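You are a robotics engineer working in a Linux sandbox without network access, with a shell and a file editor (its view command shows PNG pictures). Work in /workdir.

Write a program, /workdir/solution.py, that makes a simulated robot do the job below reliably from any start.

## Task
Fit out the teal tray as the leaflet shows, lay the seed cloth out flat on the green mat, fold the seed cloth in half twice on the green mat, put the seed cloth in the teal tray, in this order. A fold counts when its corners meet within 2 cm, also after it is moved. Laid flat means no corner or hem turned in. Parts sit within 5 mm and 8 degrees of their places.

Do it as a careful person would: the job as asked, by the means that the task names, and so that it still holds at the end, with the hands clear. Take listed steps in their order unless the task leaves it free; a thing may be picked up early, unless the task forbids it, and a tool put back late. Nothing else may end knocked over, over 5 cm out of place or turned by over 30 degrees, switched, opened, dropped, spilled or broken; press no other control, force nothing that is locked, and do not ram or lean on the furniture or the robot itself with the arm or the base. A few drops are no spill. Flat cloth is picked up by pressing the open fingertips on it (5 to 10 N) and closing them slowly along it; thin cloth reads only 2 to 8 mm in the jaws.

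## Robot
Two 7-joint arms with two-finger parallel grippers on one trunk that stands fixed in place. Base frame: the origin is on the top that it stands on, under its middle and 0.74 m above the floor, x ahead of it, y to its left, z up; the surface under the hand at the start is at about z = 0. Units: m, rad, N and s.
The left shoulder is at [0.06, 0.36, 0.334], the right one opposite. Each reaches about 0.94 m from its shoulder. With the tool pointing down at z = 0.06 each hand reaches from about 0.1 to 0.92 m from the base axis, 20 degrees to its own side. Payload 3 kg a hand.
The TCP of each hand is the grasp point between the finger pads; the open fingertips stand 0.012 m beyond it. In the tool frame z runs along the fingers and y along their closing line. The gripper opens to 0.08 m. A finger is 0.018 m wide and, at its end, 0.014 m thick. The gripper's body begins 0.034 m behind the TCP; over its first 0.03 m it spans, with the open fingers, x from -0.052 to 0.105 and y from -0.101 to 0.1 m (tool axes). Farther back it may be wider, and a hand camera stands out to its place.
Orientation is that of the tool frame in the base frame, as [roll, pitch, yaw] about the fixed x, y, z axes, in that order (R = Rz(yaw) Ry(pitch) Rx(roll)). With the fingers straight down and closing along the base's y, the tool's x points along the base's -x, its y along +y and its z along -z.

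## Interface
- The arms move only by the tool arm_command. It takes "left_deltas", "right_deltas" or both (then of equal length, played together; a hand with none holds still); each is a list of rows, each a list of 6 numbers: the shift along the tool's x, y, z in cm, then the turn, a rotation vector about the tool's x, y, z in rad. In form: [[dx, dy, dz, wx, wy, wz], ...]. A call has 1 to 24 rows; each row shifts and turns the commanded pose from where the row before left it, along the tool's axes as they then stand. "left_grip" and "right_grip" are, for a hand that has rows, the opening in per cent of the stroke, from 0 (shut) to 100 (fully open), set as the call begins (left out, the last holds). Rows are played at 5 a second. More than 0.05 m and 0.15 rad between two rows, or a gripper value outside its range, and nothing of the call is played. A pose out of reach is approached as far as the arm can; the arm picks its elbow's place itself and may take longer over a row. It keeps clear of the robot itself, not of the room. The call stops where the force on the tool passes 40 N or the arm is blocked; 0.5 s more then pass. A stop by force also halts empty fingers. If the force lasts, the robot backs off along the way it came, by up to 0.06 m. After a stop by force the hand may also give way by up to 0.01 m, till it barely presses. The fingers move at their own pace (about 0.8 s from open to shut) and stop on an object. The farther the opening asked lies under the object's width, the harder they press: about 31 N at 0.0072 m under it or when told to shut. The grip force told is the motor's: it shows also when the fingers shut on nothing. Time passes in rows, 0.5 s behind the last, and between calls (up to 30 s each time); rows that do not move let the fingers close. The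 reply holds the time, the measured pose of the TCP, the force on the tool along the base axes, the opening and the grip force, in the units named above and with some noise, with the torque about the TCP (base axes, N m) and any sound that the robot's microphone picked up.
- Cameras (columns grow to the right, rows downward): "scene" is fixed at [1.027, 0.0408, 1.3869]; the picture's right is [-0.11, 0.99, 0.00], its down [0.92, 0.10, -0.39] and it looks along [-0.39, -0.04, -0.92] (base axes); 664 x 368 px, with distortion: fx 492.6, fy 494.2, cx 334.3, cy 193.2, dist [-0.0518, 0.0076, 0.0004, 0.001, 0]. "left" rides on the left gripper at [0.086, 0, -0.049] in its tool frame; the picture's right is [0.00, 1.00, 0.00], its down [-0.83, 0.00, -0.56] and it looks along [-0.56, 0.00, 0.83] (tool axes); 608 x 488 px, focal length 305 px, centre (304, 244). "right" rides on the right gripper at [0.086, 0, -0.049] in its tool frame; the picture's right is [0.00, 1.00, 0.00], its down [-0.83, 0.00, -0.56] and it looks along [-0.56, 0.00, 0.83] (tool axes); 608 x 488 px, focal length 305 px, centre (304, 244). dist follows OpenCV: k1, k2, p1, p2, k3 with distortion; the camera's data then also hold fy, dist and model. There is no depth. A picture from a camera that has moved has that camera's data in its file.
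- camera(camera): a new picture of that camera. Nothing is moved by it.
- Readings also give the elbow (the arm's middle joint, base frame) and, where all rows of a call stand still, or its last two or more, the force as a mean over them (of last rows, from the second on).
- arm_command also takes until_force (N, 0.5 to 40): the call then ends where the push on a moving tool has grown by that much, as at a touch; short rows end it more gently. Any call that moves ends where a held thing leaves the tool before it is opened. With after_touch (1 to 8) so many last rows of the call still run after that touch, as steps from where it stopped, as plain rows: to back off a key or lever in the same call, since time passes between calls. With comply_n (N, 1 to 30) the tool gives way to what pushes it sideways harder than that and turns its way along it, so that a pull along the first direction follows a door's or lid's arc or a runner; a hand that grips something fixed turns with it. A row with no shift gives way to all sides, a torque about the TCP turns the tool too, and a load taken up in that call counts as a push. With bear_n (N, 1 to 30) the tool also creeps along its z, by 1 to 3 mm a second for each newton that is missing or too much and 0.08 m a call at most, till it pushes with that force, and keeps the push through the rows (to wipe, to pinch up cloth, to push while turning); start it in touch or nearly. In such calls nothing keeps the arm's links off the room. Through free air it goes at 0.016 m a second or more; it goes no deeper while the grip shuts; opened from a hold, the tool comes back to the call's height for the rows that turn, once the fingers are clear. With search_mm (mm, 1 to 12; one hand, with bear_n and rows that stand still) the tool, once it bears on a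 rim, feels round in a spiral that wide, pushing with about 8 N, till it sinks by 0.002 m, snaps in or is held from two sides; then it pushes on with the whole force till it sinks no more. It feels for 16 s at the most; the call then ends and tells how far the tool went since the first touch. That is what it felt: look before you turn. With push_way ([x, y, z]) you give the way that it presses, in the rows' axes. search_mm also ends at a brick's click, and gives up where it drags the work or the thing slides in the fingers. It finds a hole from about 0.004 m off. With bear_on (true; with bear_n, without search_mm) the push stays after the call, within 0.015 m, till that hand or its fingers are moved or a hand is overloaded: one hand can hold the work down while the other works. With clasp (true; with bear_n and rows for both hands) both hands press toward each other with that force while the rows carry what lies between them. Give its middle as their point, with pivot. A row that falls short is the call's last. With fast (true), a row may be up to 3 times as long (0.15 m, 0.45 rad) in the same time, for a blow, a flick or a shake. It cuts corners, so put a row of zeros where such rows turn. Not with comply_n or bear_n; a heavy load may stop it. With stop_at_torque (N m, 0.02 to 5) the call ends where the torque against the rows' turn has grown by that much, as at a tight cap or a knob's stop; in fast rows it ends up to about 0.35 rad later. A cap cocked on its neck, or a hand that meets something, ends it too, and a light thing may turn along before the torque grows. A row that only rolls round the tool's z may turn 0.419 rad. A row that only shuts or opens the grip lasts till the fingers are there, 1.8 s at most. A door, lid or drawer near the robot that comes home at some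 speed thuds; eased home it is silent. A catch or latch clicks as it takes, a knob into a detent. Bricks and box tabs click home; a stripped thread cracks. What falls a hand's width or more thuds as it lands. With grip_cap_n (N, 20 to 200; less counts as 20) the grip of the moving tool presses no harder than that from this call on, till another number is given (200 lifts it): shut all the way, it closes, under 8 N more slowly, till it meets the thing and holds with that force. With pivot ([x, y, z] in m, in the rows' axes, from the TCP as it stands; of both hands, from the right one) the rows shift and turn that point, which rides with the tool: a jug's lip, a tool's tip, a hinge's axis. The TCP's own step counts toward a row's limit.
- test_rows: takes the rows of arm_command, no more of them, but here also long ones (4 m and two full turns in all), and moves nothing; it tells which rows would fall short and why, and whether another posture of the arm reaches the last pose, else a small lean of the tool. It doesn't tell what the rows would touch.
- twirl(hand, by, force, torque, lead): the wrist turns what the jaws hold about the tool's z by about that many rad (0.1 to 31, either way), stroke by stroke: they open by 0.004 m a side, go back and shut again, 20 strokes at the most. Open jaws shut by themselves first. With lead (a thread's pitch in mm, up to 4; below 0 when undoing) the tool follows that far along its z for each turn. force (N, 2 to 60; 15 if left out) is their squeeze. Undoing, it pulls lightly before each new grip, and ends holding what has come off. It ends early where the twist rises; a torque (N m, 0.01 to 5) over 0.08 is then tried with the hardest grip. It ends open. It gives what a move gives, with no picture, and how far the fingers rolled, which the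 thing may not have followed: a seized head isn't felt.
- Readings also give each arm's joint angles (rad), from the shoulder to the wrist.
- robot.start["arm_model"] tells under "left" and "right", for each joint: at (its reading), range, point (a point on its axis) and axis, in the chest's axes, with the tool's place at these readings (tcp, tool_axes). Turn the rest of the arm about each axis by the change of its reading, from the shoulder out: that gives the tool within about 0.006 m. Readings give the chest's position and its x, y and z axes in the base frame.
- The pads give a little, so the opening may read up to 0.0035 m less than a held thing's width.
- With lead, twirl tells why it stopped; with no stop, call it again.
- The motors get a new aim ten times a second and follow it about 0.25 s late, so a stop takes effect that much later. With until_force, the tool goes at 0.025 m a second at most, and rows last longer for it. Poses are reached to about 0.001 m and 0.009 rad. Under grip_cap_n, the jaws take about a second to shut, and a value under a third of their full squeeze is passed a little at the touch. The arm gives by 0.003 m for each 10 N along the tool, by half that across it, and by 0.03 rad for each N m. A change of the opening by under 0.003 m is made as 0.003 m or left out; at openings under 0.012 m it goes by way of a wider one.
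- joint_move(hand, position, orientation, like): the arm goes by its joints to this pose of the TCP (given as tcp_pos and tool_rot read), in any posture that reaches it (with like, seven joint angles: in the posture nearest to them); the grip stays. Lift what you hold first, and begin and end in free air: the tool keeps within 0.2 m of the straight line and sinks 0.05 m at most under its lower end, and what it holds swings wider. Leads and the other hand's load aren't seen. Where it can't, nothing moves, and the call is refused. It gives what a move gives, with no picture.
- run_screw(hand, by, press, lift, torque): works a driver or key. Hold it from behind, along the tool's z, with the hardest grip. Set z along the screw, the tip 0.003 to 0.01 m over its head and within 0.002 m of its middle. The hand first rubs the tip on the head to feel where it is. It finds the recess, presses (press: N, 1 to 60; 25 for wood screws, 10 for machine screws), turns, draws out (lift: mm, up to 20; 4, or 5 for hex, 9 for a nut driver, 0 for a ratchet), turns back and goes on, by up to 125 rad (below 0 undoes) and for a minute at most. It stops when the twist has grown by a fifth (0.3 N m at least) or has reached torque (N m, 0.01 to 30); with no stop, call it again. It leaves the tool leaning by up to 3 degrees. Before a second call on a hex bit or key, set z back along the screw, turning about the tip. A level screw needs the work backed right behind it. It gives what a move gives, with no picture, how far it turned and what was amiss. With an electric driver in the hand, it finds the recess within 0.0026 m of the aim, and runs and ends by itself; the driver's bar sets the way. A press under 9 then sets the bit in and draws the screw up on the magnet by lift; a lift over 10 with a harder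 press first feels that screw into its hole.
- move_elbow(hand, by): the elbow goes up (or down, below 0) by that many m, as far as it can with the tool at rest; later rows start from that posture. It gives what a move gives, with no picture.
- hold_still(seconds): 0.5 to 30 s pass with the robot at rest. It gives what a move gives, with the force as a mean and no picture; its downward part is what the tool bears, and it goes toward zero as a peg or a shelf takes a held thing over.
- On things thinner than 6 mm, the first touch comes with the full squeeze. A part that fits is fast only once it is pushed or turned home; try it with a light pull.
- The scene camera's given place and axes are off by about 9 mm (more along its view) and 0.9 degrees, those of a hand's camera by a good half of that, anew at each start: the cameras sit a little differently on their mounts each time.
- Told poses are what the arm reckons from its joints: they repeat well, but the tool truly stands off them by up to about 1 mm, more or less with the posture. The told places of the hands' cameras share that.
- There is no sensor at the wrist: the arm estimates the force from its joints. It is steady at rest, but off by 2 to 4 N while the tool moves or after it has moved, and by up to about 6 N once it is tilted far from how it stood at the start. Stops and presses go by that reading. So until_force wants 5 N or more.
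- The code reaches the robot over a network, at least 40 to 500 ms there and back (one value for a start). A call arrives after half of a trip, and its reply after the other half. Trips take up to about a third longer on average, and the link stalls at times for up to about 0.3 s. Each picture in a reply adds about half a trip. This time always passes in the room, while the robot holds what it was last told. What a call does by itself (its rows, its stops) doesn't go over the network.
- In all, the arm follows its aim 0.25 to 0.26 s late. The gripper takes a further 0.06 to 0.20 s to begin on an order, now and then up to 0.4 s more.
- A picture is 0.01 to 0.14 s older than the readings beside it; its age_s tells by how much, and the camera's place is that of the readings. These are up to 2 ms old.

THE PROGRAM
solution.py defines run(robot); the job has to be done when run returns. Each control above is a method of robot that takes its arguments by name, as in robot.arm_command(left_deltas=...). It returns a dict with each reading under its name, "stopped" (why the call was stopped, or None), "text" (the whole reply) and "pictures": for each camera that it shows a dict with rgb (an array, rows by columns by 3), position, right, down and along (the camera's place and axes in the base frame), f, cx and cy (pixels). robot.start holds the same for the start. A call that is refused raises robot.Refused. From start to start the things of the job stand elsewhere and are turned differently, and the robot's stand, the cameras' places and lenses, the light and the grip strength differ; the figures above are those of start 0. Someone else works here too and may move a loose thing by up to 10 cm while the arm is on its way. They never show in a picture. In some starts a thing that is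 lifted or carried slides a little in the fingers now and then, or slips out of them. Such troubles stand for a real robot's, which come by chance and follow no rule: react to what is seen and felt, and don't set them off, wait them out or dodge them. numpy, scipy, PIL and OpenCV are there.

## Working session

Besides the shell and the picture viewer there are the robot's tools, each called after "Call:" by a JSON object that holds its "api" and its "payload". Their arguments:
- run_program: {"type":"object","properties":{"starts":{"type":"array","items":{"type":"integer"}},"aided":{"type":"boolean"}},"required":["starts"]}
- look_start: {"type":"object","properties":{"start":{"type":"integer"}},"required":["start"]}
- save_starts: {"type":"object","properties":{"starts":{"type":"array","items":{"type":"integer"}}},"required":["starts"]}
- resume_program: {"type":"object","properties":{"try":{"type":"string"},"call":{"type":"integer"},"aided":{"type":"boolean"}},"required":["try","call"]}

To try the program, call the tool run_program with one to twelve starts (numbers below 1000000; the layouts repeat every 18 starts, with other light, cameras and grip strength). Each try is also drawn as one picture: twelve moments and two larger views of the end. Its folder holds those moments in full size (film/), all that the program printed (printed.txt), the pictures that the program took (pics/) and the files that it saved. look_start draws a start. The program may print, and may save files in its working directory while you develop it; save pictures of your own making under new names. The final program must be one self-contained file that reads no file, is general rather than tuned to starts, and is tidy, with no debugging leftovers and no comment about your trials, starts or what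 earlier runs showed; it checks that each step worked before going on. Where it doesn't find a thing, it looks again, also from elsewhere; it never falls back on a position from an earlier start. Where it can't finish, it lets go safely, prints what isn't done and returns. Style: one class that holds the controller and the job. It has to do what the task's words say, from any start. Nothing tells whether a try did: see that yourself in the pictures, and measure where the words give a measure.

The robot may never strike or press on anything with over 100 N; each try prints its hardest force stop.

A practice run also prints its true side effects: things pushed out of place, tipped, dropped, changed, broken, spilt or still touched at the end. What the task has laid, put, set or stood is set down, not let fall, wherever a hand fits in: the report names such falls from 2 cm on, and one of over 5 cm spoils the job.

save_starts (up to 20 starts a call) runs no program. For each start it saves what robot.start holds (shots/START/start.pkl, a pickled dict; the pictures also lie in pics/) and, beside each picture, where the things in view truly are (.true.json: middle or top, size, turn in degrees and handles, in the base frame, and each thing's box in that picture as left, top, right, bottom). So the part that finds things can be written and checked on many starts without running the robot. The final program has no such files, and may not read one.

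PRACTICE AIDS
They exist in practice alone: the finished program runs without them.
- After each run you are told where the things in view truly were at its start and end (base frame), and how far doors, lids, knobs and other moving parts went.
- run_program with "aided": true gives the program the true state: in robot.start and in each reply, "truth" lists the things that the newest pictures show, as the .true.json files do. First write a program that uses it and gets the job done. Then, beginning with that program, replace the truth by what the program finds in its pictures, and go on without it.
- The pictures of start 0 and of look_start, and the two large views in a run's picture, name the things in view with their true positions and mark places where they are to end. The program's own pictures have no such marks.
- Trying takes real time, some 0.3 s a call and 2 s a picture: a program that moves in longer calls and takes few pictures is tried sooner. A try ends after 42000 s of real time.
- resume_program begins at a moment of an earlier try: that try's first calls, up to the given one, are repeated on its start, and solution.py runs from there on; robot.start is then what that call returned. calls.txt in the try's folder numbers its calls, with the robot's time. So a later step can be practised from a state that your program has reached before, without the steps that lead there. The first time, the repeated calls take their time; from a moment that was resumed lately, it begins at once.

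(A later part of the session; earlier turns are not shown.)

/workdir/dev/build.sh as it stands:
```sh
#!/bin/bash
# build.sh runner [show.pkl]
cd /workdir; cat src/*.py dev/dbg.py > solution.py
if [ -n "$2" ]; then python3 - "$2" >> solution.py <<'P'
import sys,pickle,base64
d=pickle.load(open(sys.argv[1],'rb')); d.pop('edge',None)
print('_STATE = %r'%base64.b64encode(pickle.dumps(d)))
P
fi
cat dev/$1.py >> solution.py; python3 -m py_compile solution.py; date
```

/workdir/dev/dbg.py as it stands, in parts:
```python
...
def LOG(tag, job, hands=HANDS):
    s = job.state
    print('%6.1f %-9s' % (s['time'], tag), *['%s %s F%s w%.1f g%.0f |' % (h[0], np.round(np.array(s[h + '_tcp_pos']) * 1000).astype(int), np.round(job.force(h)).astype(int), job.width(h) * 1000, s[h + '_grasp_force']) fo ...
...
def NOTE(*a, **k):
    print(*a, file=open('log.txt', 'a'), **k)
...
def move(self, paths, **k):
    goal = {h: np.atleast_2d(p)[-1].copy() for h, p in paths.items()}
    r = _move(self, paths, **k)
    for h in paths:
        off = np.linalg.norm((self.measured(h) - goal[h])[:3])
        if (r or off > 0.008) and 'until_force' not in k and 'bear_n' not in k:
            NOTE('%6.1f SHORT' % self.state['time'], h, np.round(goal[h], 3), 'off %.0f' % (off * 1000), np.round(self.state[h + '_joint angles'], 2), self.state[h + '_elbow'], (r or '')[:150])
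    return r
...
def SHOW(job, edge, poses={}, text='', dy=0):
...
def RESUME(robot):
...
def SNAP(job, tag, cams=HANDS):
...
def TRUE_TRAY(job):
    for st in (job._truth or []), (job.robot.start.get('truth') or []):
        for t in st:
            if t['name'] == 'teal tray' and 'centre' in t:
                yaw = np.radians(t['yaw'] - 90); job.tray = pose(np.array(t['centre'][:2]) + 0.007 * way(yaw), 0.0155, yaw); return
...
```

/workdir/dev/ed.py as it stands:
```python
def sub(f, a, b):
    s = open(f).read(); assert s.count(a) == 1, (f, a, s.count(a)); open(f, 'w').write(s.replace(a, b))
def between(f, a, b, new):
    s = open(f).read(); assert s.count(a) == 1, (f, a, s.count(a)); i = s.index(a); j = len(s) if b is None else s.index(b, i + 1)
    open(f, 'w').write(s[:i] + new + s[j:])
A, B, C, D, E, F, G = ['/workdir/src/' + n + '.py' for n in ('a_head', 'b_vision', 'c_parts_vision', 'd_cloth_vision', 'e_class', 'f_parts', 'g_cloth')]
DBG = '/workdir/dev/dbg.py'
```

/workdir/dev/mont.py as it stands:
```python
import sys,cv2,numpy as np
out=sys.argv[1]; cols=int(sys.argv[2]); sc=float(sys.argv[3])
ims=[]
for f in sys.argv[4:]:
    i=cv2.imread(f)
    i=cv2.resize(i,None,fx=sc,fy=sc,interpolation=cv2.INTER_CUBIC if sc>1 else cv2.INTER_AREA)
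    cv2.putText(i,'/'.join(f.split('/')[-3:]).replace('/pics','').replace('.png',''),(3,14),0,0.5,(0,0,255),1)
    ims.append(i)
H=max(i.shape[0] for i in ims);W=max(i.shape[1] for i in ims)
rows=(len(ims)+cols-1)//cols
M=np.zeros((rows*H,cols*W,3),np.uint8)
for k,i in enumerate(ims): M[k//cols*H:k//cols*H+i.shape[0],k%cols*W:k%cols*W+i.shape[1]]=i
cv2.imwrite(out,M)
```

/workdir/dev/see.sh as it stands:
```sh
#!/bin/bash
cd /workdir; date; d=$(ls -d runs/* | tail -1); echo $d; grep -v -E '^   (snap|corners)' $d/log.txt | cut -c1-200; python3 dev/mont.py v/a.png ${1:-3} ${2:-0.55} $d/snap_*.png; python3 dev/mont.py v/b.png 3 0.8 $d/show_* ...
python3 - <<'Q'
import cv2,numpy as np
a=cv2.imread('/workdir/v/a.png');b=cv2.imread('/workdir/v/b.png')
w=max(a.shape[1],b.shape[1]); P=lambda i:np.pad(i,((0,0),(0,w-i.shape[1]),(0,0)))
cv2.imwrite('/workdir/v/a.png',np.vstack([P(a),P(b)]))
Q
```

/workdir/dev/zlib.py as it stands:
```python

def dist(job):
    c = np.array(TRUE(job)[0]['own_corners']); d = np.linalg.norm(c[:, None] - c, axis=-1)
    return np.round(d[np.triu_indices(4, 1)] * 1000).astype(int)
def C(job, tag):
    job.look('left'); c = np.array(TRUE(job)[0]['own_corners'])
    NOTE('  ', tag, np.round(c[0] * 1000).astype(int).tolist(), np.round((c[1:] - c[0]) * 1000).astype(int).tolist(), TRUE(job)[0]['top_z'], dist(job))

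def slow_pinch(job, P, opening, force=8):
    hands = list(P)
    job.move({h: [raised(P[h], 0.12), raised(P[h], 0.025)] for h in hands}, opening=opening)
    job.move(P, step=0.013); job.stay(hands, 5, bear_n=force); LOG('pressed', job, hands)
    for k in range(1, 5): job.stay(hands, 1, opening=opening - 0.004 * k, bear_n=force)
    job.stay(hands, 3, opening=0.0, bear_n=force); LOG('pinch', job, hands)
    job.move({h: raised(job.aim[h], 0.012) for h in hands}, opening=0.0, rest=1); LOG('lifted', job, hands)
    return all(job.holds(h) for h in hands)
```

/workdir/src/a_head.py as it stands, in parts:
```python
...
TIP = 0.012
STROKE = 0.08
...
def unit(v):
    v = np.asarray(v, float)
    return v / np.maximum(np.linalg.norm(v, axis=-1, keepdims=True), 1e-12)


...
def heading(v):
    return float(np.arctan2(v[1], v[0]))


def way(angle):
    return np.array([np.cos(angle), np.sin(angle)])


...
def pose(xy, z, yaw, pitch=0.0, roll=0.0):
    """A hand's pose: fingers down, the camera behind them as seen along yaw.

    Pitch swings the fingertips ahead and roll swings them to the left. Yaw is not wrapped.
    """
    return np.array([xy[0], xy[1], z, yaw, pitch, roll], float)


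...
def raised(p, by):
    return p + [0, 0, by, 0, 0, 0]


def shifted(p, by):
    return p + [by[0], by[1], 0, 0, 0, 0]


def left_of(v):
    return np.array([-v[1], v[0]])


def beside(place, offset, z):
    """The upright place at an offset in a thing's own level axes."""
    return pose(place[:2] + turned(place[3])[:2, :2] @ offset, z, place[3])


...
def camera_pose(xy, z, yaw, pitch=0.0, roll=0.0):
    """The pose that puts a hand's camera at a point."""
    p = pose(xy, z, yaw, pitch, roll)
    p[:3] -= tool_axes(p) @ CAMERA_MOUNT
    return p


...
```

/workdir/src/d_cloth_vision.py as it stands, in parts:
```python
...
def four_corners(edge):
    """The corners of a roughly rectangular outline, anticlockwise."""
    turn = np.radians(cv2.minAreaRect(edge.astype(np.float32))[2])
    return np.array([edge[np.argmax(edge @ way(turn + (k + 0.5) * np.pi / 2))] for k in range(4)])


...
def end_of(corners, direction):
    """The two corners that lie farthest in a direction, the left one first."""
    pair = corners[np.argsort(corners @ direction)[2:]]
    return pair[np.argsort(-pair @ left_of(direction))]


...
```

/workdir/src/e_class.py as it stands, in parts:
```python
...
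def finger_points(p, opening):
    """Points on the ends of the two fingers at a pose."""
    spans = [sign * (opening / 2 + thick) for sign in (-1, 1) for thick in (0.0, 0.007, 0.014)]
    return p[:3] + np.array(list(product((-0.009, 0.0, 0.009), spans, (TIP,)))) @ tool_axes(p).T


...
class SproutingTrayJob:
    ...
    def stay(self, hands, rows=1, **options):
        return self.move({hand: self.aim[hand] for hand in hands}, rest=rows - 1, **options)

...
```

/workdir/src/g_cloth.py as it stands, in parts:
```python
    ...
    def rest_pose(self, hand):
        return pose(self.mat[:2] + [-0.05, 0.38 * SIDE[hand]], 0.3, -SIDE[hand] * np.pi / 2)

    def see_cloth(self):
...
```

View /workdir/v/a.png

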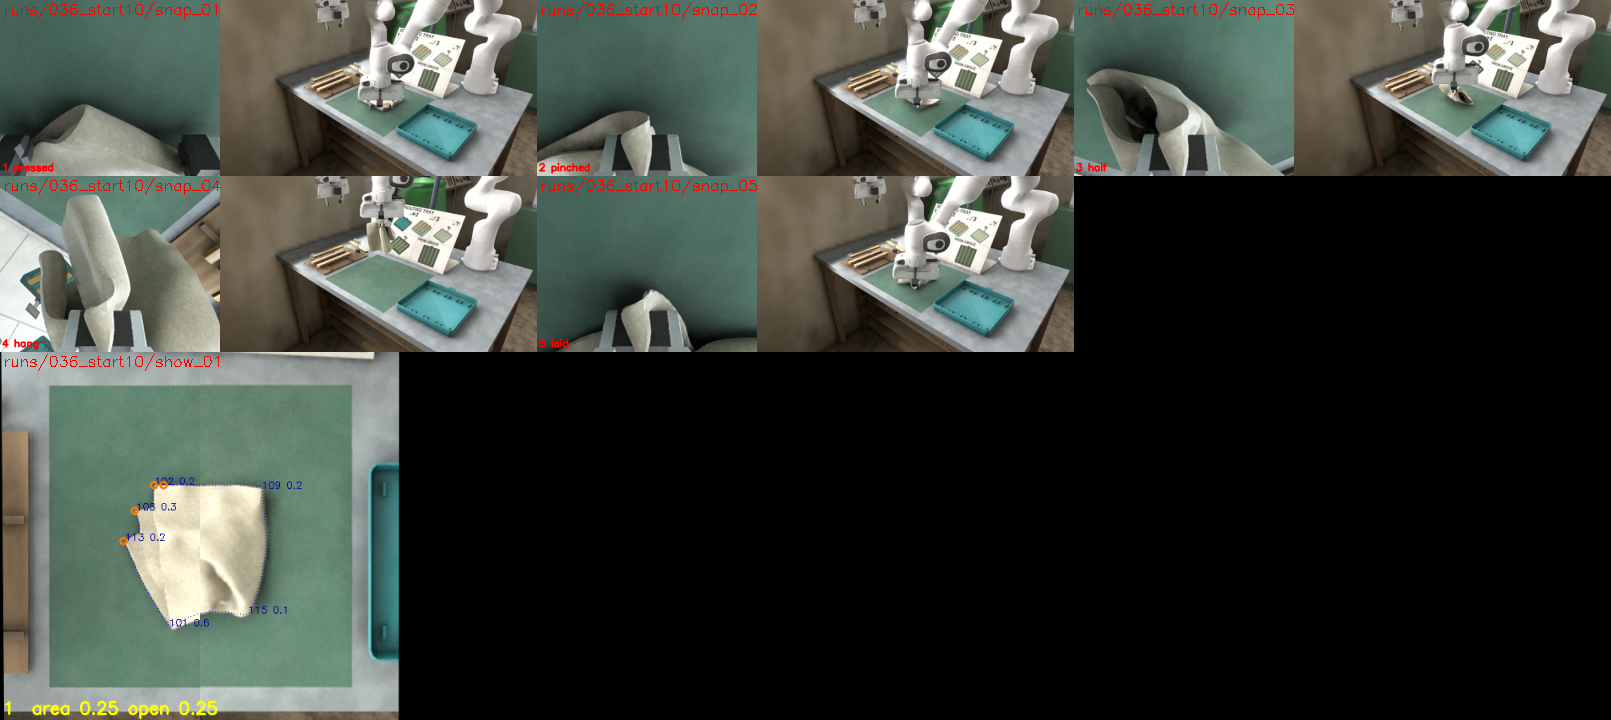

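```bash
cd /workdir && cat dev/zlib.py > dev/z3.py && cat >> dev/z3.py <<'P'
def run(robot):
    job = RESUME(robot)
    edge = job.see_cloth(); C(job, 'start')
    h = 'left'
    c = four_corners(edge); sp = end_of(c, way(0)); a = unit(sp[0] - sp[1]); inward = left_of(a)
    near = edge[np.abs((edge - sp.mean(0)) @ a) < 0.015]; hem = near[np.argmin(near @ inward)]
    hem = sp.mean(0) + inward * ((hem - sp.mean(0)) @ inward)
    yaw = heading(a) - np.pi
    W, DEPTH = 0.068, 0.06
    def G(w, z=0.0045):
        r = -np.arctan(0.0045 / (max(w, 0.02) + 0.014))      # outer finger lower
        p = pose(hem + inward * (DEPTH - w / 2), 0, yaw, 0, r)
        p[2] = -finger_points(p, w)[:, 2].min()
        return p
    p = G(W); NOTE(np.round(finger_points(p, W)[:6] * 1000, 1))
    job.move({'right': job.rest_pose('right')})
    job.move({h: [raised(p, 0.12), raised(p, 0.035)]}, opening=W)
    job.move({h: raised(p, 0.006)}, step=0.013); job.stay([h], 5, bear_n=10); LOG('pressed', job, [h]); SNAP(job, 'pressed', ['left', 'scene']); C(job, 'pressed')
    for w in (0.056, 0.044, 0.03, 0.015, 0.0):
        g = G(w); g[2] = job.aim[h][2]
        job.move({h: g}, step=0.003, opening=w, bear_n=10, rest=1); LOG('w', job, [h]); C(job, 'w')
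        if w in (0.044, 0.015): SNAP(job, 'w', ['left', 'scene'])
    job.move({h: raised(job.aim[h], 0.012)}, opening=0.0, rest=1); LOG('lifted', job, [h])
    SNAP(job, 'pinched', ['left', 'scene']); C(job, 'pinched')
    s = job.aim[h]
    job.move({h: pose(s[:2] - 0.04 * inward, 0.075, yaw)}, step=0.015); SNAP(job, 'half', ['left', 'scene']); C(job, 'half')
    job.move({h: pose(s[:2] - 0.1 * inward, 0.02, yaw)}, step=0.015); SNAP(job, 'laid', ['left', 'scene']); C(job, 'laid')
    job.move({h: shifted(job.aim[h], -0.03 * inward)}, step=0.008, opening=W, rest=1); C(job, 'open')
    job.move({h: raised(job.aim[h], 0.12)})
    edge = job.see_cloth(); SHOW(job, edge); C(job, 'end')
P
dev/build.sh z3 runs/028_start10/show_01.pkl
```

```text
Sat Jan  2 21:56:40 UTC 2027
```

Call:
{"api": "resume_program", "payload": {"try": "028_start10", "call": 141, "aided": true}}

```text
start 10: the program ran to its end; ended at 268 s after 45 calls; force stops 0; side effects: none; picture: runs/037_start10/film.png
truly, at the start (base frame, m): teal tray middle [0.533, 0.38, 0.016], turned 90.0 degrees; bamboo lath middle [0.497, -0.38, 0.006], turned -90.0 degrees; bamboo lath middle [0.56, -0.287, 0.022], turned 90.0 degrees; bamboo lath middle [0.56, -0.233, 0.022], turned 90.0 degrees; bamboo lath middle [0.326, -0.303, 0.006], turned -13.0 degrees; white seed label middle [0.391, -0.23, 0.049], turned 90.0 degrees; seed cloth middle [0.478, 0.079, 0.027], its own corners [[0.579, 0.058, 0.011], [0.503, 0.089, 0.001], [0.398, 0.093, 0.001], [0.481, 0.034, 0.029]], 14% lying open; teal tray top [0.54, 0.38, 0.016], turned 90.0 degrees; parts board middle [0.53, -0.26, 0.014], turned 90.0 degrees
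truly, at the end (base frame, m): teal tray middle [0.533, 0.38, 0.016], turned 90.0 degrees; bamboo lath middle [0.497, -0.38, 0.006], turned -90.0 degrees; bamboo lath middle [0.56, -0.287, 0.022], turned 90.0 degrees; bamboo lath middle [0.56, -0.233, 0.022], turned 90.0 degrees; bamboo lath middle [0.326, -0.303, 0.006], turned -13.0 degrees; white seed label middle [0.391, -0.23, 0.049], turned 90.0 degrees; seed cloth middle [0.559, 0.052, 0.005], its own corners [[0.497, -0.011, 0.01], [0.481, -0.017, 0.005], [0.472, -0.014, 0.005], [0.471, -0.005, 0.01]], 26% lying open; green mat top [0.51, 0.055, 0.0], turned 90.0 degrees; teal tray top [0.54, 0.38, 0.016], turned 90.0 degrees; parts board middle [0.53, -0.26, 0.014], turned 90.0 degrees; leaflet middle [0.183, 0.067, 0.133], turned 87.0 degrees
```

```bash
cd /workdir && dev/see.sh
```

```text
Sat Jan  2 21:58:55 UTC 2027
runs/037_start10
   start [418, -20, 10] [[14, -2, -6], [4, 0, -6], [-1, 9, -1]] 0.03 [15  7  9 10 19 11]
[[5.172e+02 3.830e+01 4.500e+00]
 [5.102e+02 3.840e+01 4.900e+00]
 [5.032e+02 3.860e+01 5.300e+00]
 [5.851e+02 3.670e+01 8.000e-01]
 [5.921e+02 3.650e+01 4.000e-01]
 [5.990e+02 3.640e+01 0.000e+00]]
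 238.5 pressed   l [551  47  14] F[-3  0  5] w67.3 g0 |  rt12
   pressed [418, -20, 10] [[14, -2, -6], [4, 0, -6], [-1, 9, -1]] 0.03 [15  7  9 10 19 11]
 241.2 w         l [549  47  15] F[ 4 -1  8] w54.8 g3 |  rt22
   w [422, -20, 10] [[14, -2, -6], [4, 0, -6], [0, 9, -1]] 0.029 [15  7  9 10 18 11]
 243.4 w         l [541  47  15] F[8 2 9] w44.4 g3 |  rt30
   w [420, -19, 10] [[13, -3, -6], [3, 0, -6], [-1, 8, -1]] 0.02 [15  7  8 10 18 10]
 245.9 w         l [539  47  15] F[-1 -1  1] w29.7 g0 | stopped in row 3 (left hand): the held thing left the tool; the commanded pose is now the measured one rt43
   w [418, -20, 11] [[2, 0, -8], [-8, 3, -7], [-12, 11, -2]] 0.021 [ 8 11 16 10 19 10]
 248.0 w         l [532  47  15] F[ 0 -2  2] w15.4 g0 | stopped in row 5 (left hand): the held thing left the tool; the commanded pose is now the measured one rt52
   w [411, -10, 12] [[-7, -2, -7], [-17, 1, -8], [-20, 10, -3]] 0.023 [10 19 23 10 18 11]
 251.1 w         l [520  46  16] F[ 3  1 10] w6.6 g21 |  rt66
   w [402, -7, 11] [[-10, -4, -6], [-19, 0, -7], [-23, 9, -2]] 0.027 [12 20 25 10 19 11]
 252.6 lifted    l [518  46  23] F[-1 -1  0] w5.5 g17 |  rt72
   pinched [399, -7, 12] [[-10, -3, -7], [-19, 0, -8], [-22, 9, -3]] 0.032 [13 21 24 10 17 11]
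   half [460, -10, 10] [[-11, -4, -5], [-20, -1, -6], [-23, 8, -1]] 0.079 [13 21 24 10 17 11]
   laid [499, -10, 11] [[-17, -6, -6], [-25, -3, -6], [-26, 6, -1]] 0.036 [19 26 27  9 16 10]
   open [497, -11, 11] [[-16, -5, -5], [-24, -3, -6], [-25, 7, -1]] 0.035 [17 25 26  8 16 11]
   shape [154. 164. 144. 150.] blunt 116 dent 2 bulge 9
show 1  area 0.26 open 0.26
   end [497, -11, 10] [[-16, -6, -5], [-25, -3, -5], [-26, 6, 0]] 0.032 [18 26 27  9 16 10]
```

View /workdir/v/a.png

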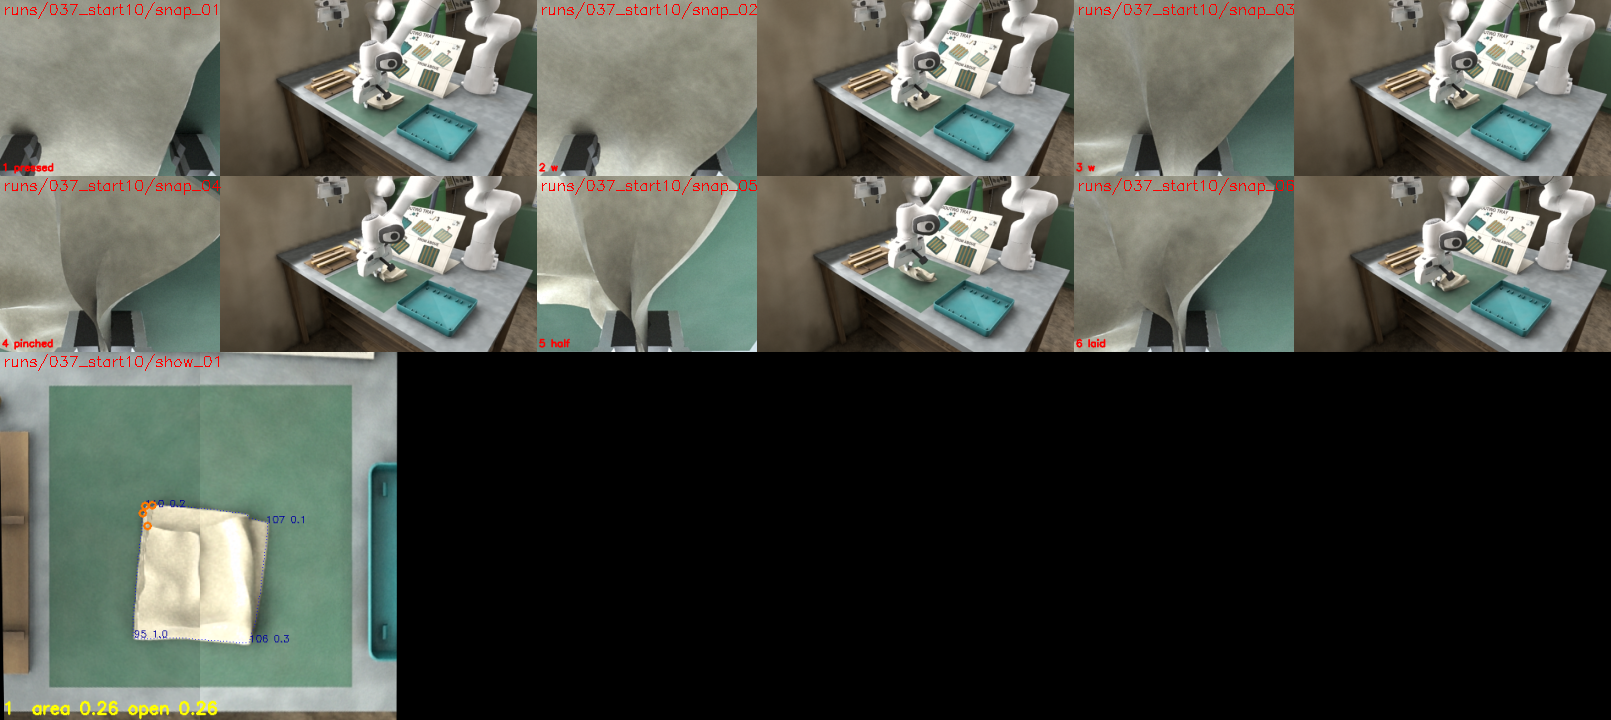

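```bash
cd /workdir && python3 - <<'P'
import sys; sys.path.insert(0,'dev')
from ed import *
import shutil; shutil.copy('dev/z3.py','dev/z4.py')
between('dev/z4.py', "    for w in (0.056", "    job.move({h: raised(job.aim[h], 0.012)}, opening=0.0, rest=1); LOG('lifted', job, [h])\n    SNAP", """    g = G(0.004); g[2] = job.aim[h][2]; g[5] = p[5] * 1.5
    job.move({h: g}, step=0.0085, opening=0.0, bear_n=10, rest=2); LOG('w', job, [h]); C(job, 'w')
""")
sub('dev/z4.py', "; NOTE(np.round(finger_points(p, W)[:6] * 1000, 1))", "")
sub('dev/z4.py', "job.stay([h], 5, bear_n=10)", "job.stay([h], 9, bear_n=10)")
P
dev/build.sh z4 runs/028_start10/show_01.pkl
```

```text
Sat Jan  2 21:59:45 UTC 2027
```

Call:
{"api": "resume_program", "payload": {"try": "028_start10", "call": 141, "aided": true}}

```text
start 10: the program ran to its end; ended at 260 s after 33 calls; force stops 0; side effects: none; picture: runs/038_start10/film.png
truly, at the start (base frame, m): teal tray middle [0.533, 0.38, 0.016], turned 90.0 degrees; bamboo lath middle [0.497, -0.38, 0.006], turned -90.0 degrees; bamboo lath middle [0.56, -0.287, 0.022], turned 90.0 degrees; bamboo lath middle [0.56, -0.233, 0.022], turned 90.0 degrees; bamboo lath middle [0.326, -0.303, 0.006], turned -13.0 degrees; white seed label middle [0.391, -0.23, 0.049], turned 90.0 degrees; seed cloth middle [0.478, 0.079, 0.027], its own corners [[0.579, 0.058, 0.011], [0.503, 0.089, 0.001], [0.398, 0.093, 0.001], [0.481, 0.034, 0.029]], 14% lying open; teal tray top [0.54, 0.38, 0.016], turned 90.0 degrees; parts board middle [0.53, -0.26, 0.014], turned 90.0 degrees
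truly, at the end (base frame, m): teal tray middle [0.533, 0.38, 0.016], turned 90.0 degrees; bamboo lath middle [0.497, -0.38, 0.006], turned -90.0 degrees; bamboo lath middle [0.56, -0.287, 0.022], turned 90.0 degrees; bamboo lath middle [0.56, -0.233, 0.022], turned 90.0 degrees; bamboo lath middle [0.326, -0.303, 0.006], turned -13.0 degrees; white seed label middle [0.391, -0.23, 0.049], turned 90.0 degrees; seed cloth middle [0.585, 0.053, 0.005], its own corners [[0.511, -0.021, 0.011], [0.516, -0.025, 0.005], [0.51, -0.022, 0.004], [0.508, -0.012, 0.009]], 24% lying open; green mat top [0.51, 0.055, 0.0], turned 90.0 degrees; teal tray top [0.54, 0.38, 0.016], turned 90.0 degrees; parts board middle [0.53, -0.26, 0.014], turned 90.0 degrees; leaflet middle [0.183, 0.067, 0.133], turned 87.0 degrees
```

```bash
cd /workdir && dev/see.sh
```

```text
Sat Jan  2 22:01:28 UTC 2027
runs/038_start10
   start [418, -20, 10] [[14, -2, -6], [4, 0, -6], [-1, 9, -1]] 0.03 [15  7  9 10 19 11]
 239.3 pressed   l [552  48  14] F[-3  0  7] w67.5 g0 |  rt15
   pressed [418, -20, 10] [[14, -2, -6], [4, 0, -6], [-1, 9, -1]] 0.03 [15  7  9 10 19 11]
 243.0 w         l [522  46  14] F[ 1 -1 11] w13.0 g27 |  rt30
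   w [416, -22, 11] [[10, -2, -6], [0, 0, -7], [-4, 9, -2]] 0.037 [12  7 10 10 18 11]
 245.1 lifted    l [519  48  22] F[ 1 -1  2] w9.0 g25 |  rt39
   pinched [414, -22, 10] [[11, -2, -6], [1, 0, -6], [-4, 9, -1]] 0.043 [13  6 10 10 19 11]
   half [488, -26, 9] [[9, -4, -6], [-1, -2, -6], [-4, 8, -1]] 0.091 [12  6  9 10 18 12]
   laid [513, -22, 11] [[5, -5, -6], [-1, -3, -7], [-3, 8, -1]] 0.042 [ 9  8  9  6 16 13]
   open [511, -20, 11] [[5, -5, -6], [-1, -2, -7], [-3, 8, -1]] 0.024 [ 9  7  9  7 16 12]
   shape [153. 157. 141. 156.] blunt 111 dent 7 bulge 6
show 1  area 0.25 open 0.24
   end [511, -21, 11] [[5, -4, -6], [-1, -1, -7], [-3, 9, -2]] 0.024 [ 9  7 10  7 16 11]
```

```bash
cd /workdir; ls -d runs/* | tail -2; cat dev/z4.py | tail -28
```

```text
runs/037_start10
runs/038_start10
def run(robot):
    job = RESUME(robot)
    edge = job.see_cloth(); C(job, 'start')
    h = 'left'
    c = four_corners(edge); sp = end_of(c, way(0)); a = unit(sp[0] - sp[1]); inward = left_of(a)
    near = edge[np.abs((edge - sp.mean(0)) @ a) < 0.015]; hem = near[np.argmin(near @ inward)]
    hem = sp.mean(0) + inward * ((hem - sp.mean(0)) @ inward)
    yaw = heading(a) - np.pi
    W, DEPTH = 0.068, 0.06
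    def G(w, z=0.0045):
        r = -np.arctan(0.0045 / (max(w, 0.02) + 0.014))      # outer finger lower
        p = pose(hem + inward * (DEPTH - w / 2), 0, yaw, 0, r)
        p[2] = -finger_points(p, w)[:, 2].min()
        return p
    p = G(W)
    job.move({'right': job.rest_pose('right')})
    job.move({h: [raised(p, 0.12), raised(p, 0.035)]}, opening=W)
    job.move({h: raised(p, 0.006)}, step=0.013); job.stay([h], 9, bear_n=10); LOG('pressed', job, [h]); SNAP(job, 'pressed', ['left', 'scene']); C(job, 'pressed')
    g = G(0.004); g[2] = job.aim[h][2]; g[5] = p[5] * 1.5
    job.move({h: g}, step=0.0085, opening=0.0, bear_n=10, rest=2); LOG('w', job, [h]); C(job, 'w')
    job.move({h: raised(job.aim[h], 0.012)}, opening=0.0, rest=1); LOG('lifted', job, [h])
    SNAP(job, 'pinched', ['left', 'scene']); C(job, 'pinched')
    s = job.aim[h]
    job.move({h: pose(s[:2] - 0.04 * inward, 0.075, yaw)}, step=0.015); SNAP(job, 'half', ['left', 'scene']); C(job, 'half')
    job.move({h: pose(s[:2] - 0.1 * inward, 0.02, yaw)}, step=0.015); SNAP(job, 'laid', ['left', 'scene']); C(job, 'laid')
    job.move({h: shifted(job.aim[h], -0.03 * inward)}, step=0.008, opening=W, rest=1); C(job, 'open')
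    job.move({h: raised(job.aim[h], 0.12)})
    edge = job.see_cloth(); SHOW(job, edge); C(job, 'end')
```

View /workdir/v/a.png

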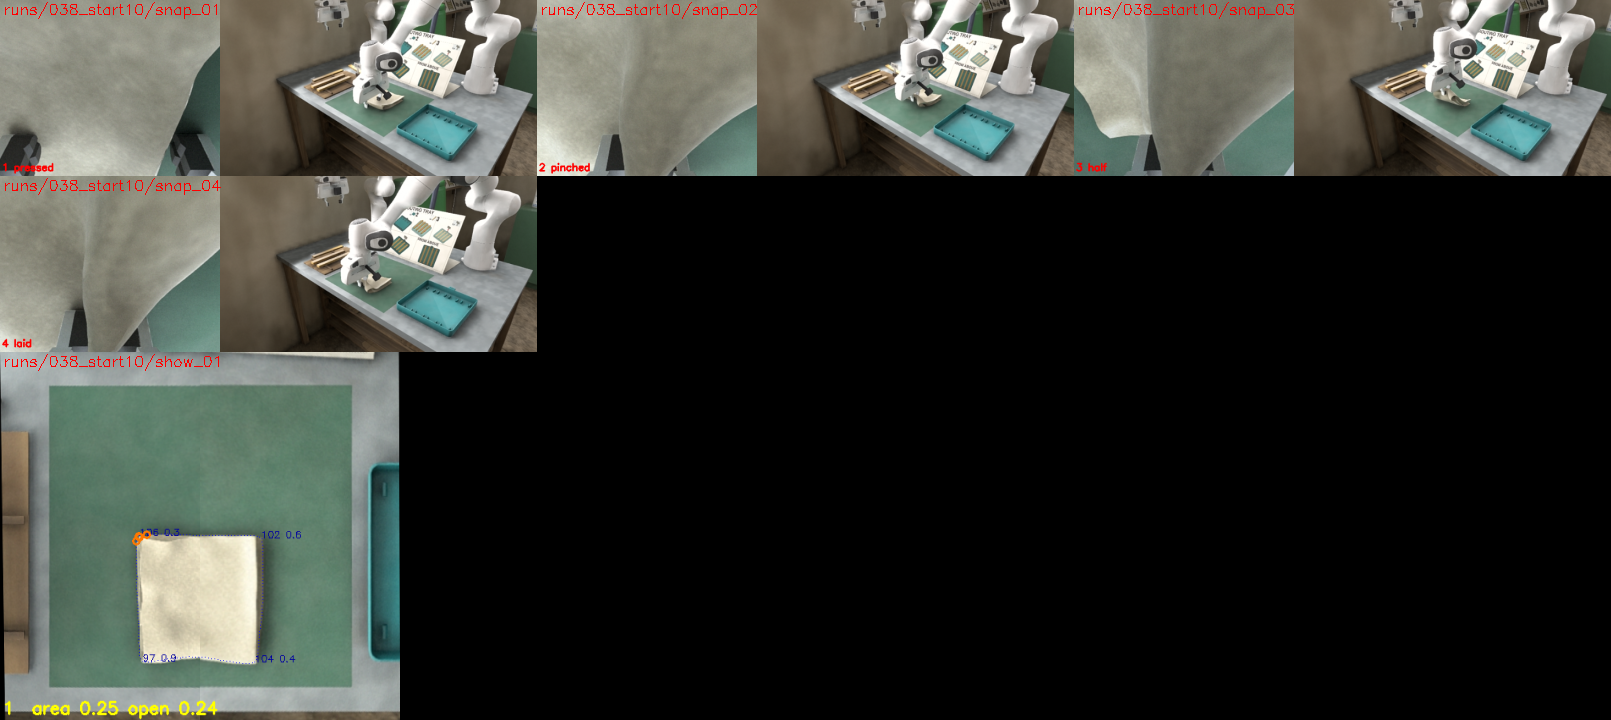

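```bash
cd /workdir && python3 - <<'P'
import sys; sys.path.insert(0,'dev')
from ed import *
import shutil; shutil.copy('dev/z4.py','dev/z5.py')
between('dev/z5.py', "    s = job.aim[h]\n", None, """    s = job.aim[h]; TRUE_TRAY(job)
    T = lambda x, z: pose(beside(job.tray, (x, 0.0), 0.0), 0.004 + TIP + z, job.tray[3] - np.pi / 2)
    job.move({h: pose(s[:2] + 0.03 * inward, 0.19, yaw)}, step=0.02, rest=3); SNAP(job, 'hang', ['left', 'scene']); C(job, 'hang')
    job.move({h: T(-0.085, 0.175)}, step=0.02, rest=3); SNAP(job, 'over', ['left', 'scene']); C(job, 'over')
    job.move({h: [T(-0.075, 0.125), T(-0.02, 0.05)]}, step=0.015); SNAP(job, 'mid', ['left', 'scene']); C(job, 'mid')
    job.move({h: T(0.022, 0.008)}, step=0.015); SNAP(job, 'laid', ['left', 'scene']); C(job, 'laid')
    job.move({h: T(0.052, 0.008)}, step=0.008, opening=W, rest=1); C(job, 'open')
    job.move({h: raised(job.aim[h], 0.12)})
    job.move({'left': camera_pose(job.tray[:2] + [0, 0.12], 0.3, -np.pi / 2)}, opening=STROKE)
    C(job, 'end'); job._views = job._views[-1:] * 2; SHOW(job, None, {}, 'end', 0.25)
""")
P
dev/build.sh z5 runs/028_start10/show_01.pkl
```

```text
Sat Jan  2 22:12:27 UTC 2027
```

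Call:
{"api": "resume_program", "payload": {"try": "028_start10", "call": 141, "aided": true}}

```text
start 10: the program ran to its end; ended at 269 s after 39 calls; force stops 0; side effects: none; picture: runs/039_start10/film.png
truly, at the start (base frame, m): teal tray middle [0.533, 0.38, 0.016], turned 90.0 degrees; bamboo lath middle [0.497, -0.38, 0.006], turned -90.0 degrees; bamboo lath middle [0.56, -0.287, 0.022], turned 90.0 degrees; bamboo lath middle [0.56, -0.233, 0.022], turned 90.0 degrees; bamboo lath middle [0.326, -0.303, 0.006], turned -13.0 degrees; white seed label middle [0.391, -0.23, 0.049], turned 90.0 degrees; seed cloth middle [0.478, 0.079, 0.027], its own corners [[0.579, 0.058, 0.011], [0.503, 0.089, 0.001], [0.398, 0.093, 0.001], [0.481, 0.034, 0.029]], 14% lying open; teal tray top [0.54, 0.38, 0.016], turned 90.0 degrees; parts board middle [0.53, -0.26, 0.014], turned 90.0 degrees
truly, at the end (base frame, m): teal tray middle [0.553, 0.38, 0.016], turned 90.0 degrees; bamboo lath middle [0.497, -0.38, 0.006], turned -90.0 degrees; bamboo lath middle [0.56, -0.287, 0.022], turned 90.0 degrees; bamboo lath middle [0.56, -0.233, 0.022], turned 90.0 degrees; bamboo lath middle [0.326, -0.303, 0.006], turned -13.0 degrees; white seed label middle [0.391, -0.23, 0.049], turned 90.0 degrees; seed cloth middle [0.547, 0.388, 0.015], its own corners [[0.475, 0.305, 0.016], [0.499, 0.317, 0.005], [0.491, 0.315, 0.006], [0.479, 0.318, 0.015]], 23% lying open; green mat top [0.51, 0.055, 0.0], turned 90.0 degrees; teal tray top [0.559, 0.38, 0.016], turned 90.0 degrees; parts board middle [0.53, -0.26, 0.014], turned 90.0 degrees
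```

```bash
cd /workdir && dev/see.sh
```

```text
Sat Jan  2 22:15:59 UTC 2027
runs/039_start10
   start [418, -20, 10] [[14, -2, -6], [4, 0, -6], [-1, 9, -1]] 0.03 [15  7  9 10 19 11]
 239.3 pressed   l [552  48  14] F[-3  0  7] w67.5 g0 |  rt15
   pressed [418, -20, 10] [[14, -2, -6], [4, 0, -6], [-1, 9, -1]] 0.03 [15  7  9 10 19 11]
 243.0 w         l [522  47  15] F[ 1 -1 10] w13.2 g28 |  rt30
   w [415, -22, 10] [[12, -2, -5], [2, 0, -6], [-2, 9, -1]] 0.034 [13  6  9 10 18 11]
 245.1 lifted    l [520  48  22] F[ 1 -1  2] w9.5 g28 |  rt43
   pinched [413, -22, 10] [[12, -2, -6], [3, 0, -6], [-2, 9, -1]] 0.042 [14  7  9  9 18 11]
   hang [477, -24, 69] [[10, 12, -10], [7, 7, -8], [0, 12, -3]] 0.205 [19 13 12  6 12 10]
   over [440, 309, 72] [[10, 12, -10], [7, 7, -8], [0, 12, -3]] 0.208 [19 13 12  6 12 10]
   mid [458, 306, 12] [[20, 12, -7], [6, 11, -6], [0, 16, 2]] 0.083 [24 14 16 14 22 11]
   laid [460, 306, 14] [[20, 11, -9], [10, 10, -8], [1, 16, -1]] 0.044 [25 16 16 10 21 13]
   open [475, 304, 15] [[24, 13, -10], [16, 11, -9], [4, 13, 0]] 0.049 [29 21 14  8 22 15]
   end [475, 305, 16] [[24, 12, -11], [16, 10, -10], [4, 13, -1]] 0.042 [29 21 14  8 22 15]
show 1 end open 0.23
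```

View /workdir/v/a.png

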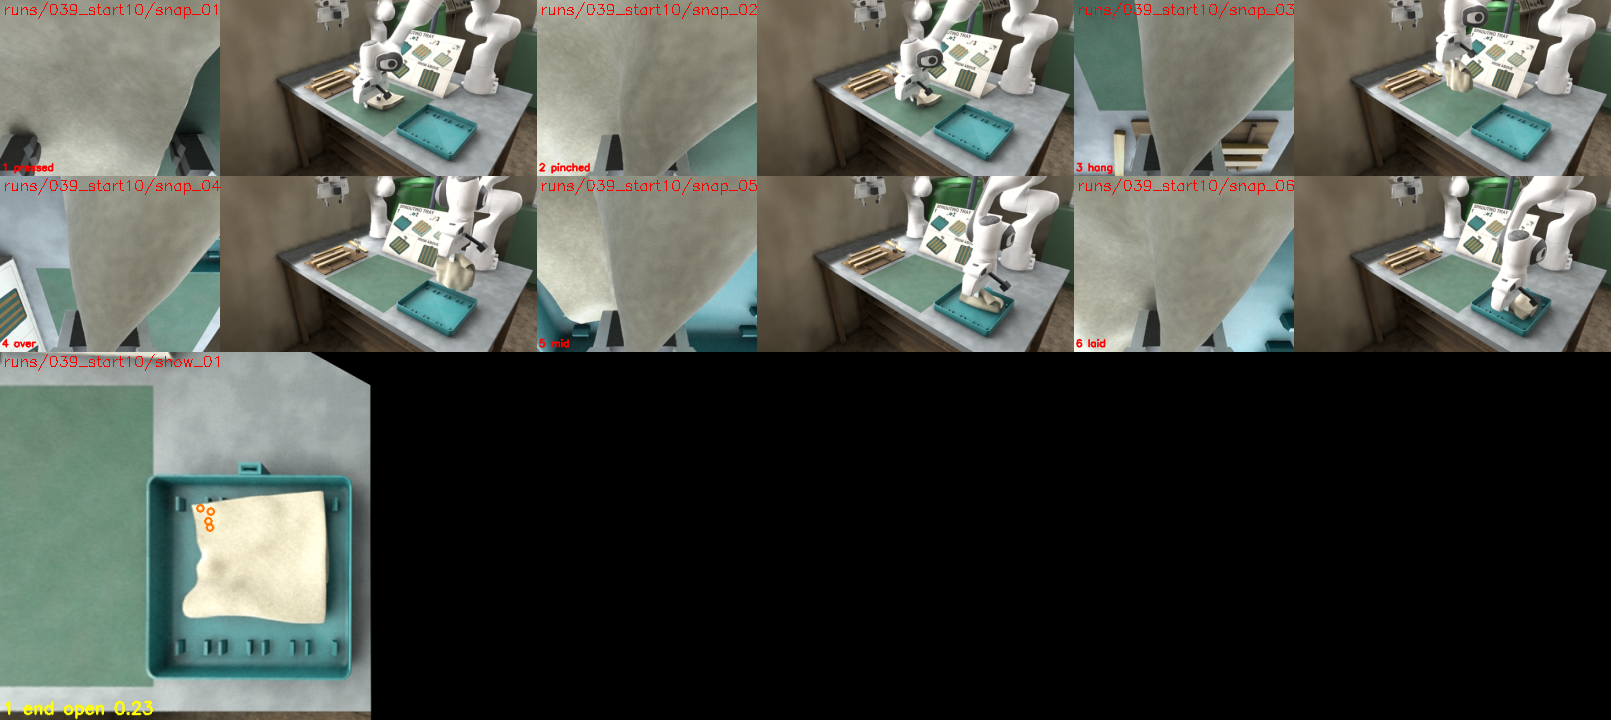

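```bash
cd /workdir && python3 - <<'P'
import sys; sys.path.insert(0,'dev')
from ed import *
import shutil; shutil.copy('dev/z4.py','dev/z6.py')
between('dev/z6.py', "    s = job.aim[h]\n", None, """    s = job.aim[h]; TRUE_TRAY(job)
    T = lambda y, z: pose(beside(job.tray, (0.008, y), 0.0), TIP + z, job.tray[3])
    tail = s[:2] + 0.075 * inward
    arc = [pose(tail + 0.075 * way(a) + k * np.array([0.07, 0.02]), TIP + 0.055, a - np.pi / 2) for k in np.linspace(0, 1, 7) for a in [yaw + np.pi / 2 + k * (job.tray[3] - yaw)]]
    job.move({h: arc}, step=0.015); SNAP(job, 'turned', ['left', 'scene']); C(job, 'turned')
    job.move({h: [T(-0.15, 0.055), T(-0.08, 0.055)]}, step=0.015); SNAP(job, 'over', ['left', 'scene']); C(job, 'over')
    job.move({h: T(-0.02, 0.045)}, step=0.015); SNAP(job, 'mid', ['left', 'scene']); C(job, 'mid')
    job.move({h: T(0.025, 0.026)}, step=0.015); SNAP(job, 'laid', ['left', 'scene']); C(job, 'laid')
    job.move({h: T(0.055, 0.026)}, step=0.008, opening=W, rest=1); C(job, 'open')
    job.move({h: raised(job.aim[h], 0.12)})
    job.move({'left': camera_pose(job.tray[:2] + [0, 0.12], 0.3, -np.pi / 2)}, opening=STROKE)
    C(job, 'end'); job._views = job._views[-1:] * 2; SHOW(job, None, {}, 'end', 0.25)
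""")
P
dev/build.sh z6 runs/028_start10/show_01.pkl
```

```text
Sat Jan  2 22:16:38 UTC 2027
```

Call:
{"api": "resume_program", "payload": {"try": "028_start10", "call": 141, "aided": true}}

```text
start 10: the program ran to its end; ended at 270 s after 39 calls; force stops 0; side effects: none; picture: runs/040_start10/film.png
truly, at the start (base frame, m): teal tray middle [0.533, 0.38, 0.016], turned 90.0 degrees; bamboo lath middle [0.497, -0.38, 0.006], turned -90.0 degrees; bamboo lath middle [0.56, -0.287, 0.022], turned 90.0 degrees; bamboo lath middle [0.56, -0.233, 0.022], turned 90.0 degrees; bamboo lath middle [0.326, -0.303, 0.006], turned -13.0 degrees; white seed label middle [0.391, -0.23, 0.049], turned 90.0 degrees; seed cloth middle [0.478, 0.079, 0.027], its own corners [[0.579, 0.058, 0.011], [0.503, 0.089, 0.001], [0.398, 0.093, 0.001], [0.481, 0.034, 0.029]], 14% lying open; teal tray top [0.54, 0.38, 0.016], turned 90.0 degrees; parts board middle [0.53, -0.26, 0.014], turned 90.0 degrees
truly, at the end (base frame, m): teal tray middle [0.533, 0.38, 0.016], turned 90.0 degrees; bamboo lath middle [0.497, -0.38, 0.006], turned -90.0 degrees; bamboo lath middle [0.56, -0.287, 0.022], turned 90.0 degrees; bamboo lath middle [0.56, -0.233, 0.022], turned 90.0 degrees; bamboo lath middle [0.326, -0.303, 0.006], turned -13.0 degrees; white seed label middle [0.391, -0.23, 0.049], turned 90.0 degrees; seed cloth middle [0.541, 0.38, 0.011], its own corners [[0.615, 0.306, 0.016], [0.614, 0.305, 0.006], [0.615, 0.304, 0.008], [0.607, 0.305, 0.013]], 25% lying open; green mat top [0.51, 0.055, 0.0], turned 90.0 degrees; teal tray top [0.54, 0.38, 0.016], turned 90.0 degrees; parts board middle [0.53, -0.26, 0.014], turned 90.0 degrees
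```

```bash
cd /workdir && dev/see.sh
```

```text
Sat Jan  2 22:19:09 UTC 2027
runs/040_start10
   start [418, -20, 10] [[14, -2, -6], [4, 0, -6], [-1, 9, -1]] 0.03 [15  7  9 10 19 11]
 239.5 pressed   l [552  48  14] F[-5  1  8] w67.1 g0 |  rt15
   pressed [418, -20, 10] [[14, -2, -6], [4, 0, -6], [0, 9, -1]] 0.03 [15  7  9 10 18 11]
 243.3 w         l [522  47  15] F[ 2 -1  9] w11.0 g28 |  rt30
   w [416, -24, 11] [[11, -2, -7], [0, 1, -7], [-4, 9, -2]] 0.037 [13  7 10 11 19 10]
 245.4 lifted    l [520  48  23] F[1 0 0] w8.4 g28 |  rt39
   pinched [415, -22, 10] [[10, -3, -6], [0, -1, -6], [-4, 8, -1]] 0.044 [12  6  9 10 18 11]
   turned [561, 48, 10] [[6, 9, -7], [1, 0, -7], [-10, 0, -1]] 0.085 [13  7 10 10 19 13]
   over [617, 216, 3] [[1, 4, -2], [0, -1, -2], [-10, -3, 1]] 0.085 [ 5  2 10  5 13 11]
   mid [614, 269, 24] [[0, 1, -10], [0, 0, -6], [-9, 0, -3]] 0.075 [10  6  9  4 11  9]
   laid [614, 305, 16] [[0, 0, -10], [1, 0, -8], [-8, 0, -3]] 0.056 [10  8  9  2 11 10]
   open [615, 306, 16] [[-1, -1, -10], [0, -2, -8], [-8, -1, -3]] 0.036 [10  8  9  2 10  9]
   end [615, 306, 16] [[-1, -1, -10], [0, -2, -8], [-8, -1, -3]] 0.036 [10  8  9  2 10  9]
show 1 end open 0.25
```

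View /workdir/v/a.png

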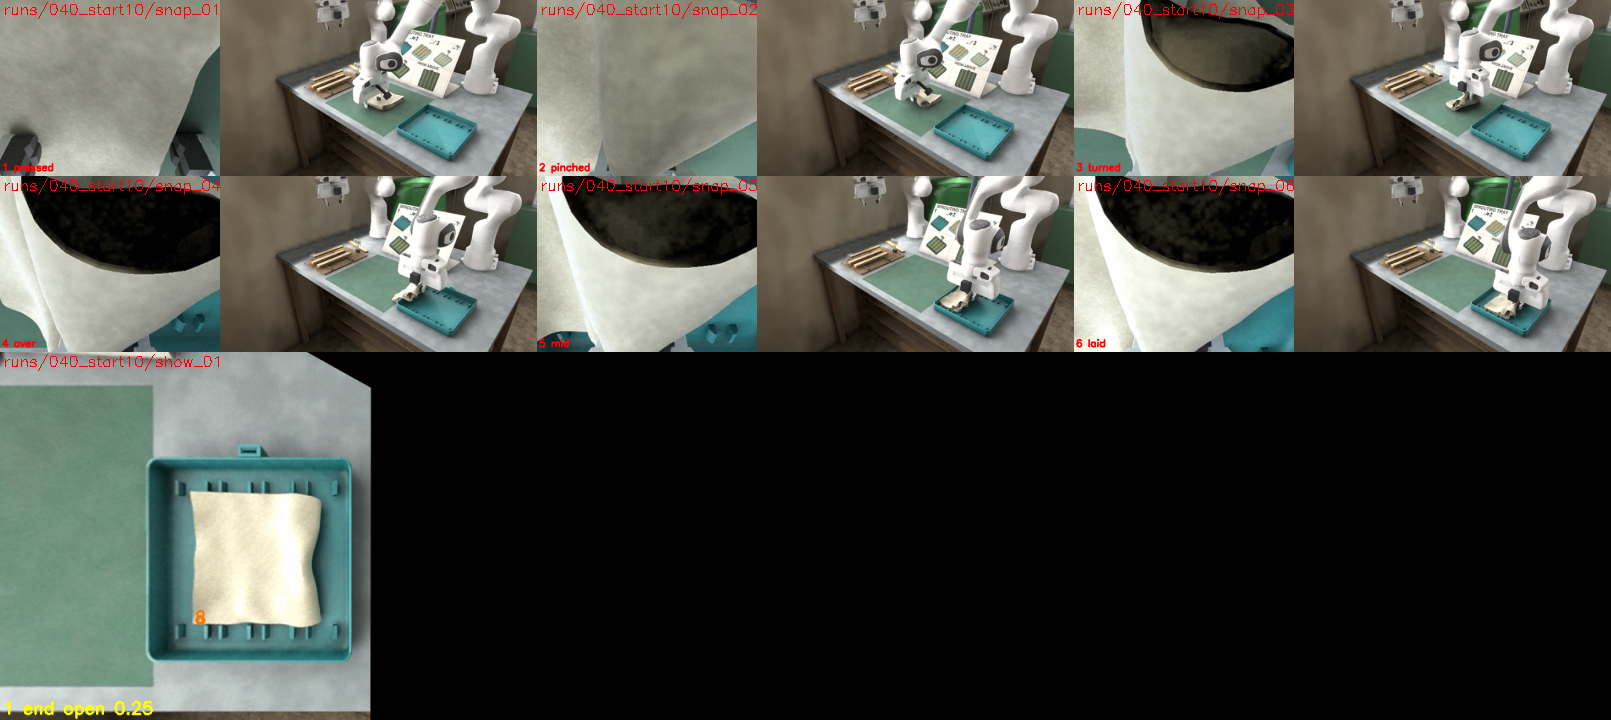

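```bash
cd /workdir && for d in runs/015_*; do echo -n "$d: "; grep '^show' $d/log.txt | awk '{printf "%s ", $0}' | sed 's/show //g; s/ area//g; s/ open [0-9.]*/;/g' | cut -c1-200; echo; done; cat dev/mont.py
```

```text
runs/015_start0: 1  0.12; 2  0.36; 3  0.36; 4  0.85; 5  0.98; 6  0.95; 7  0.98; 8  0.97; 9  0.94; 

runs/015_start1: 1  0.12; 2  0.28; 3  0.46; 4  0.54; 5  0.86; 6  0.97; 7  0.96; 8  0.94; 9  0.96; 

runs/015_start10: 1  0.11; 2  0.42; 3  0.63; 4  0.59; 5 FLAT 0.99; 6 fold 0.99; 7 fold 0.51; 8 stow 0.25; 9 end; 

runs/015_start3: 1  0.12; 2  0.35; 3  0.83; 4 FLAT 0.99; 5 fold 0.99; 6 fold 0.51; 7 stow 0.25; 8 end; 

runs/015_start4: 1  0.12; 2  0.35; 3  0.35; 4  0.80; 5 FLAT 0.98; 6 fold 0.98; 7 fold 0.52; 8 fold 0.48; 9 stow 0.10; 10 end; 

runs/015_start5: 1  0.15; 2  0.45; 3  0.65; 4  0.64; 5  0.44; 6  0.59; 7  0.60; 8  0.89; 9  1.00; 

runs/015_start7: 1  0.12; 2  0.23; 3  0.38; 4  0.71; 5  0.99; 6 FLAT 0.96; 7 fold 0.96; 8 fold 0.49; 9 stow 0.32; 10 end; 

runs/015_start9: 1  0.15; 2  0.29; 3  0.47; 4  0.47; 5  0.51; 6  0.40; 7  0.68; 8  0.77; 9  0.83; 

import sys,cv2,numpy as np
out=sys.argv[1]; cols=int(sys.argv[2]); sc=float(sys.argv[3])
ims=[]
for f in sys.argv[4:]:
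    i=cv2.imread(f)
    i=cv2.resize(i,None,fx=sc,fy=sc,interpolation=cv2.INTER_CUBIC if sc>1 else cv2.INTER_AREA)
    cv2.putText(i,'/'.join(f.split('/')[-3:]).replace('/pics','').replace('.png',''),(3,14),0,0.5,(0,0,255),1)
    ims.append(i)
H=max(i.shape[0] for i in ims);W=max(i.shape[1] for i in ims)
rows=(len(ims)+cols-1)//cols
M=np.zeros((rows*H,cols*W,3),np.uint8)
for k,i in enumerate(ims): M[k//cols*H:k//cols*H+i.shape[0],k%cols*W:k%cols*W+i.shape[1]]=i
cv2.imwrite(out,M)
```

```bash
cd /workdir && python3 dev/mont.py v/a.png 5 0.62 runs/015_start0/show_0[5-9].png runs/015_start1/show_0[5-9].png runs/015_start5/show_0[4-8].png runs/015_start9/show_0[4-8].png
```

```text
(no output)
```

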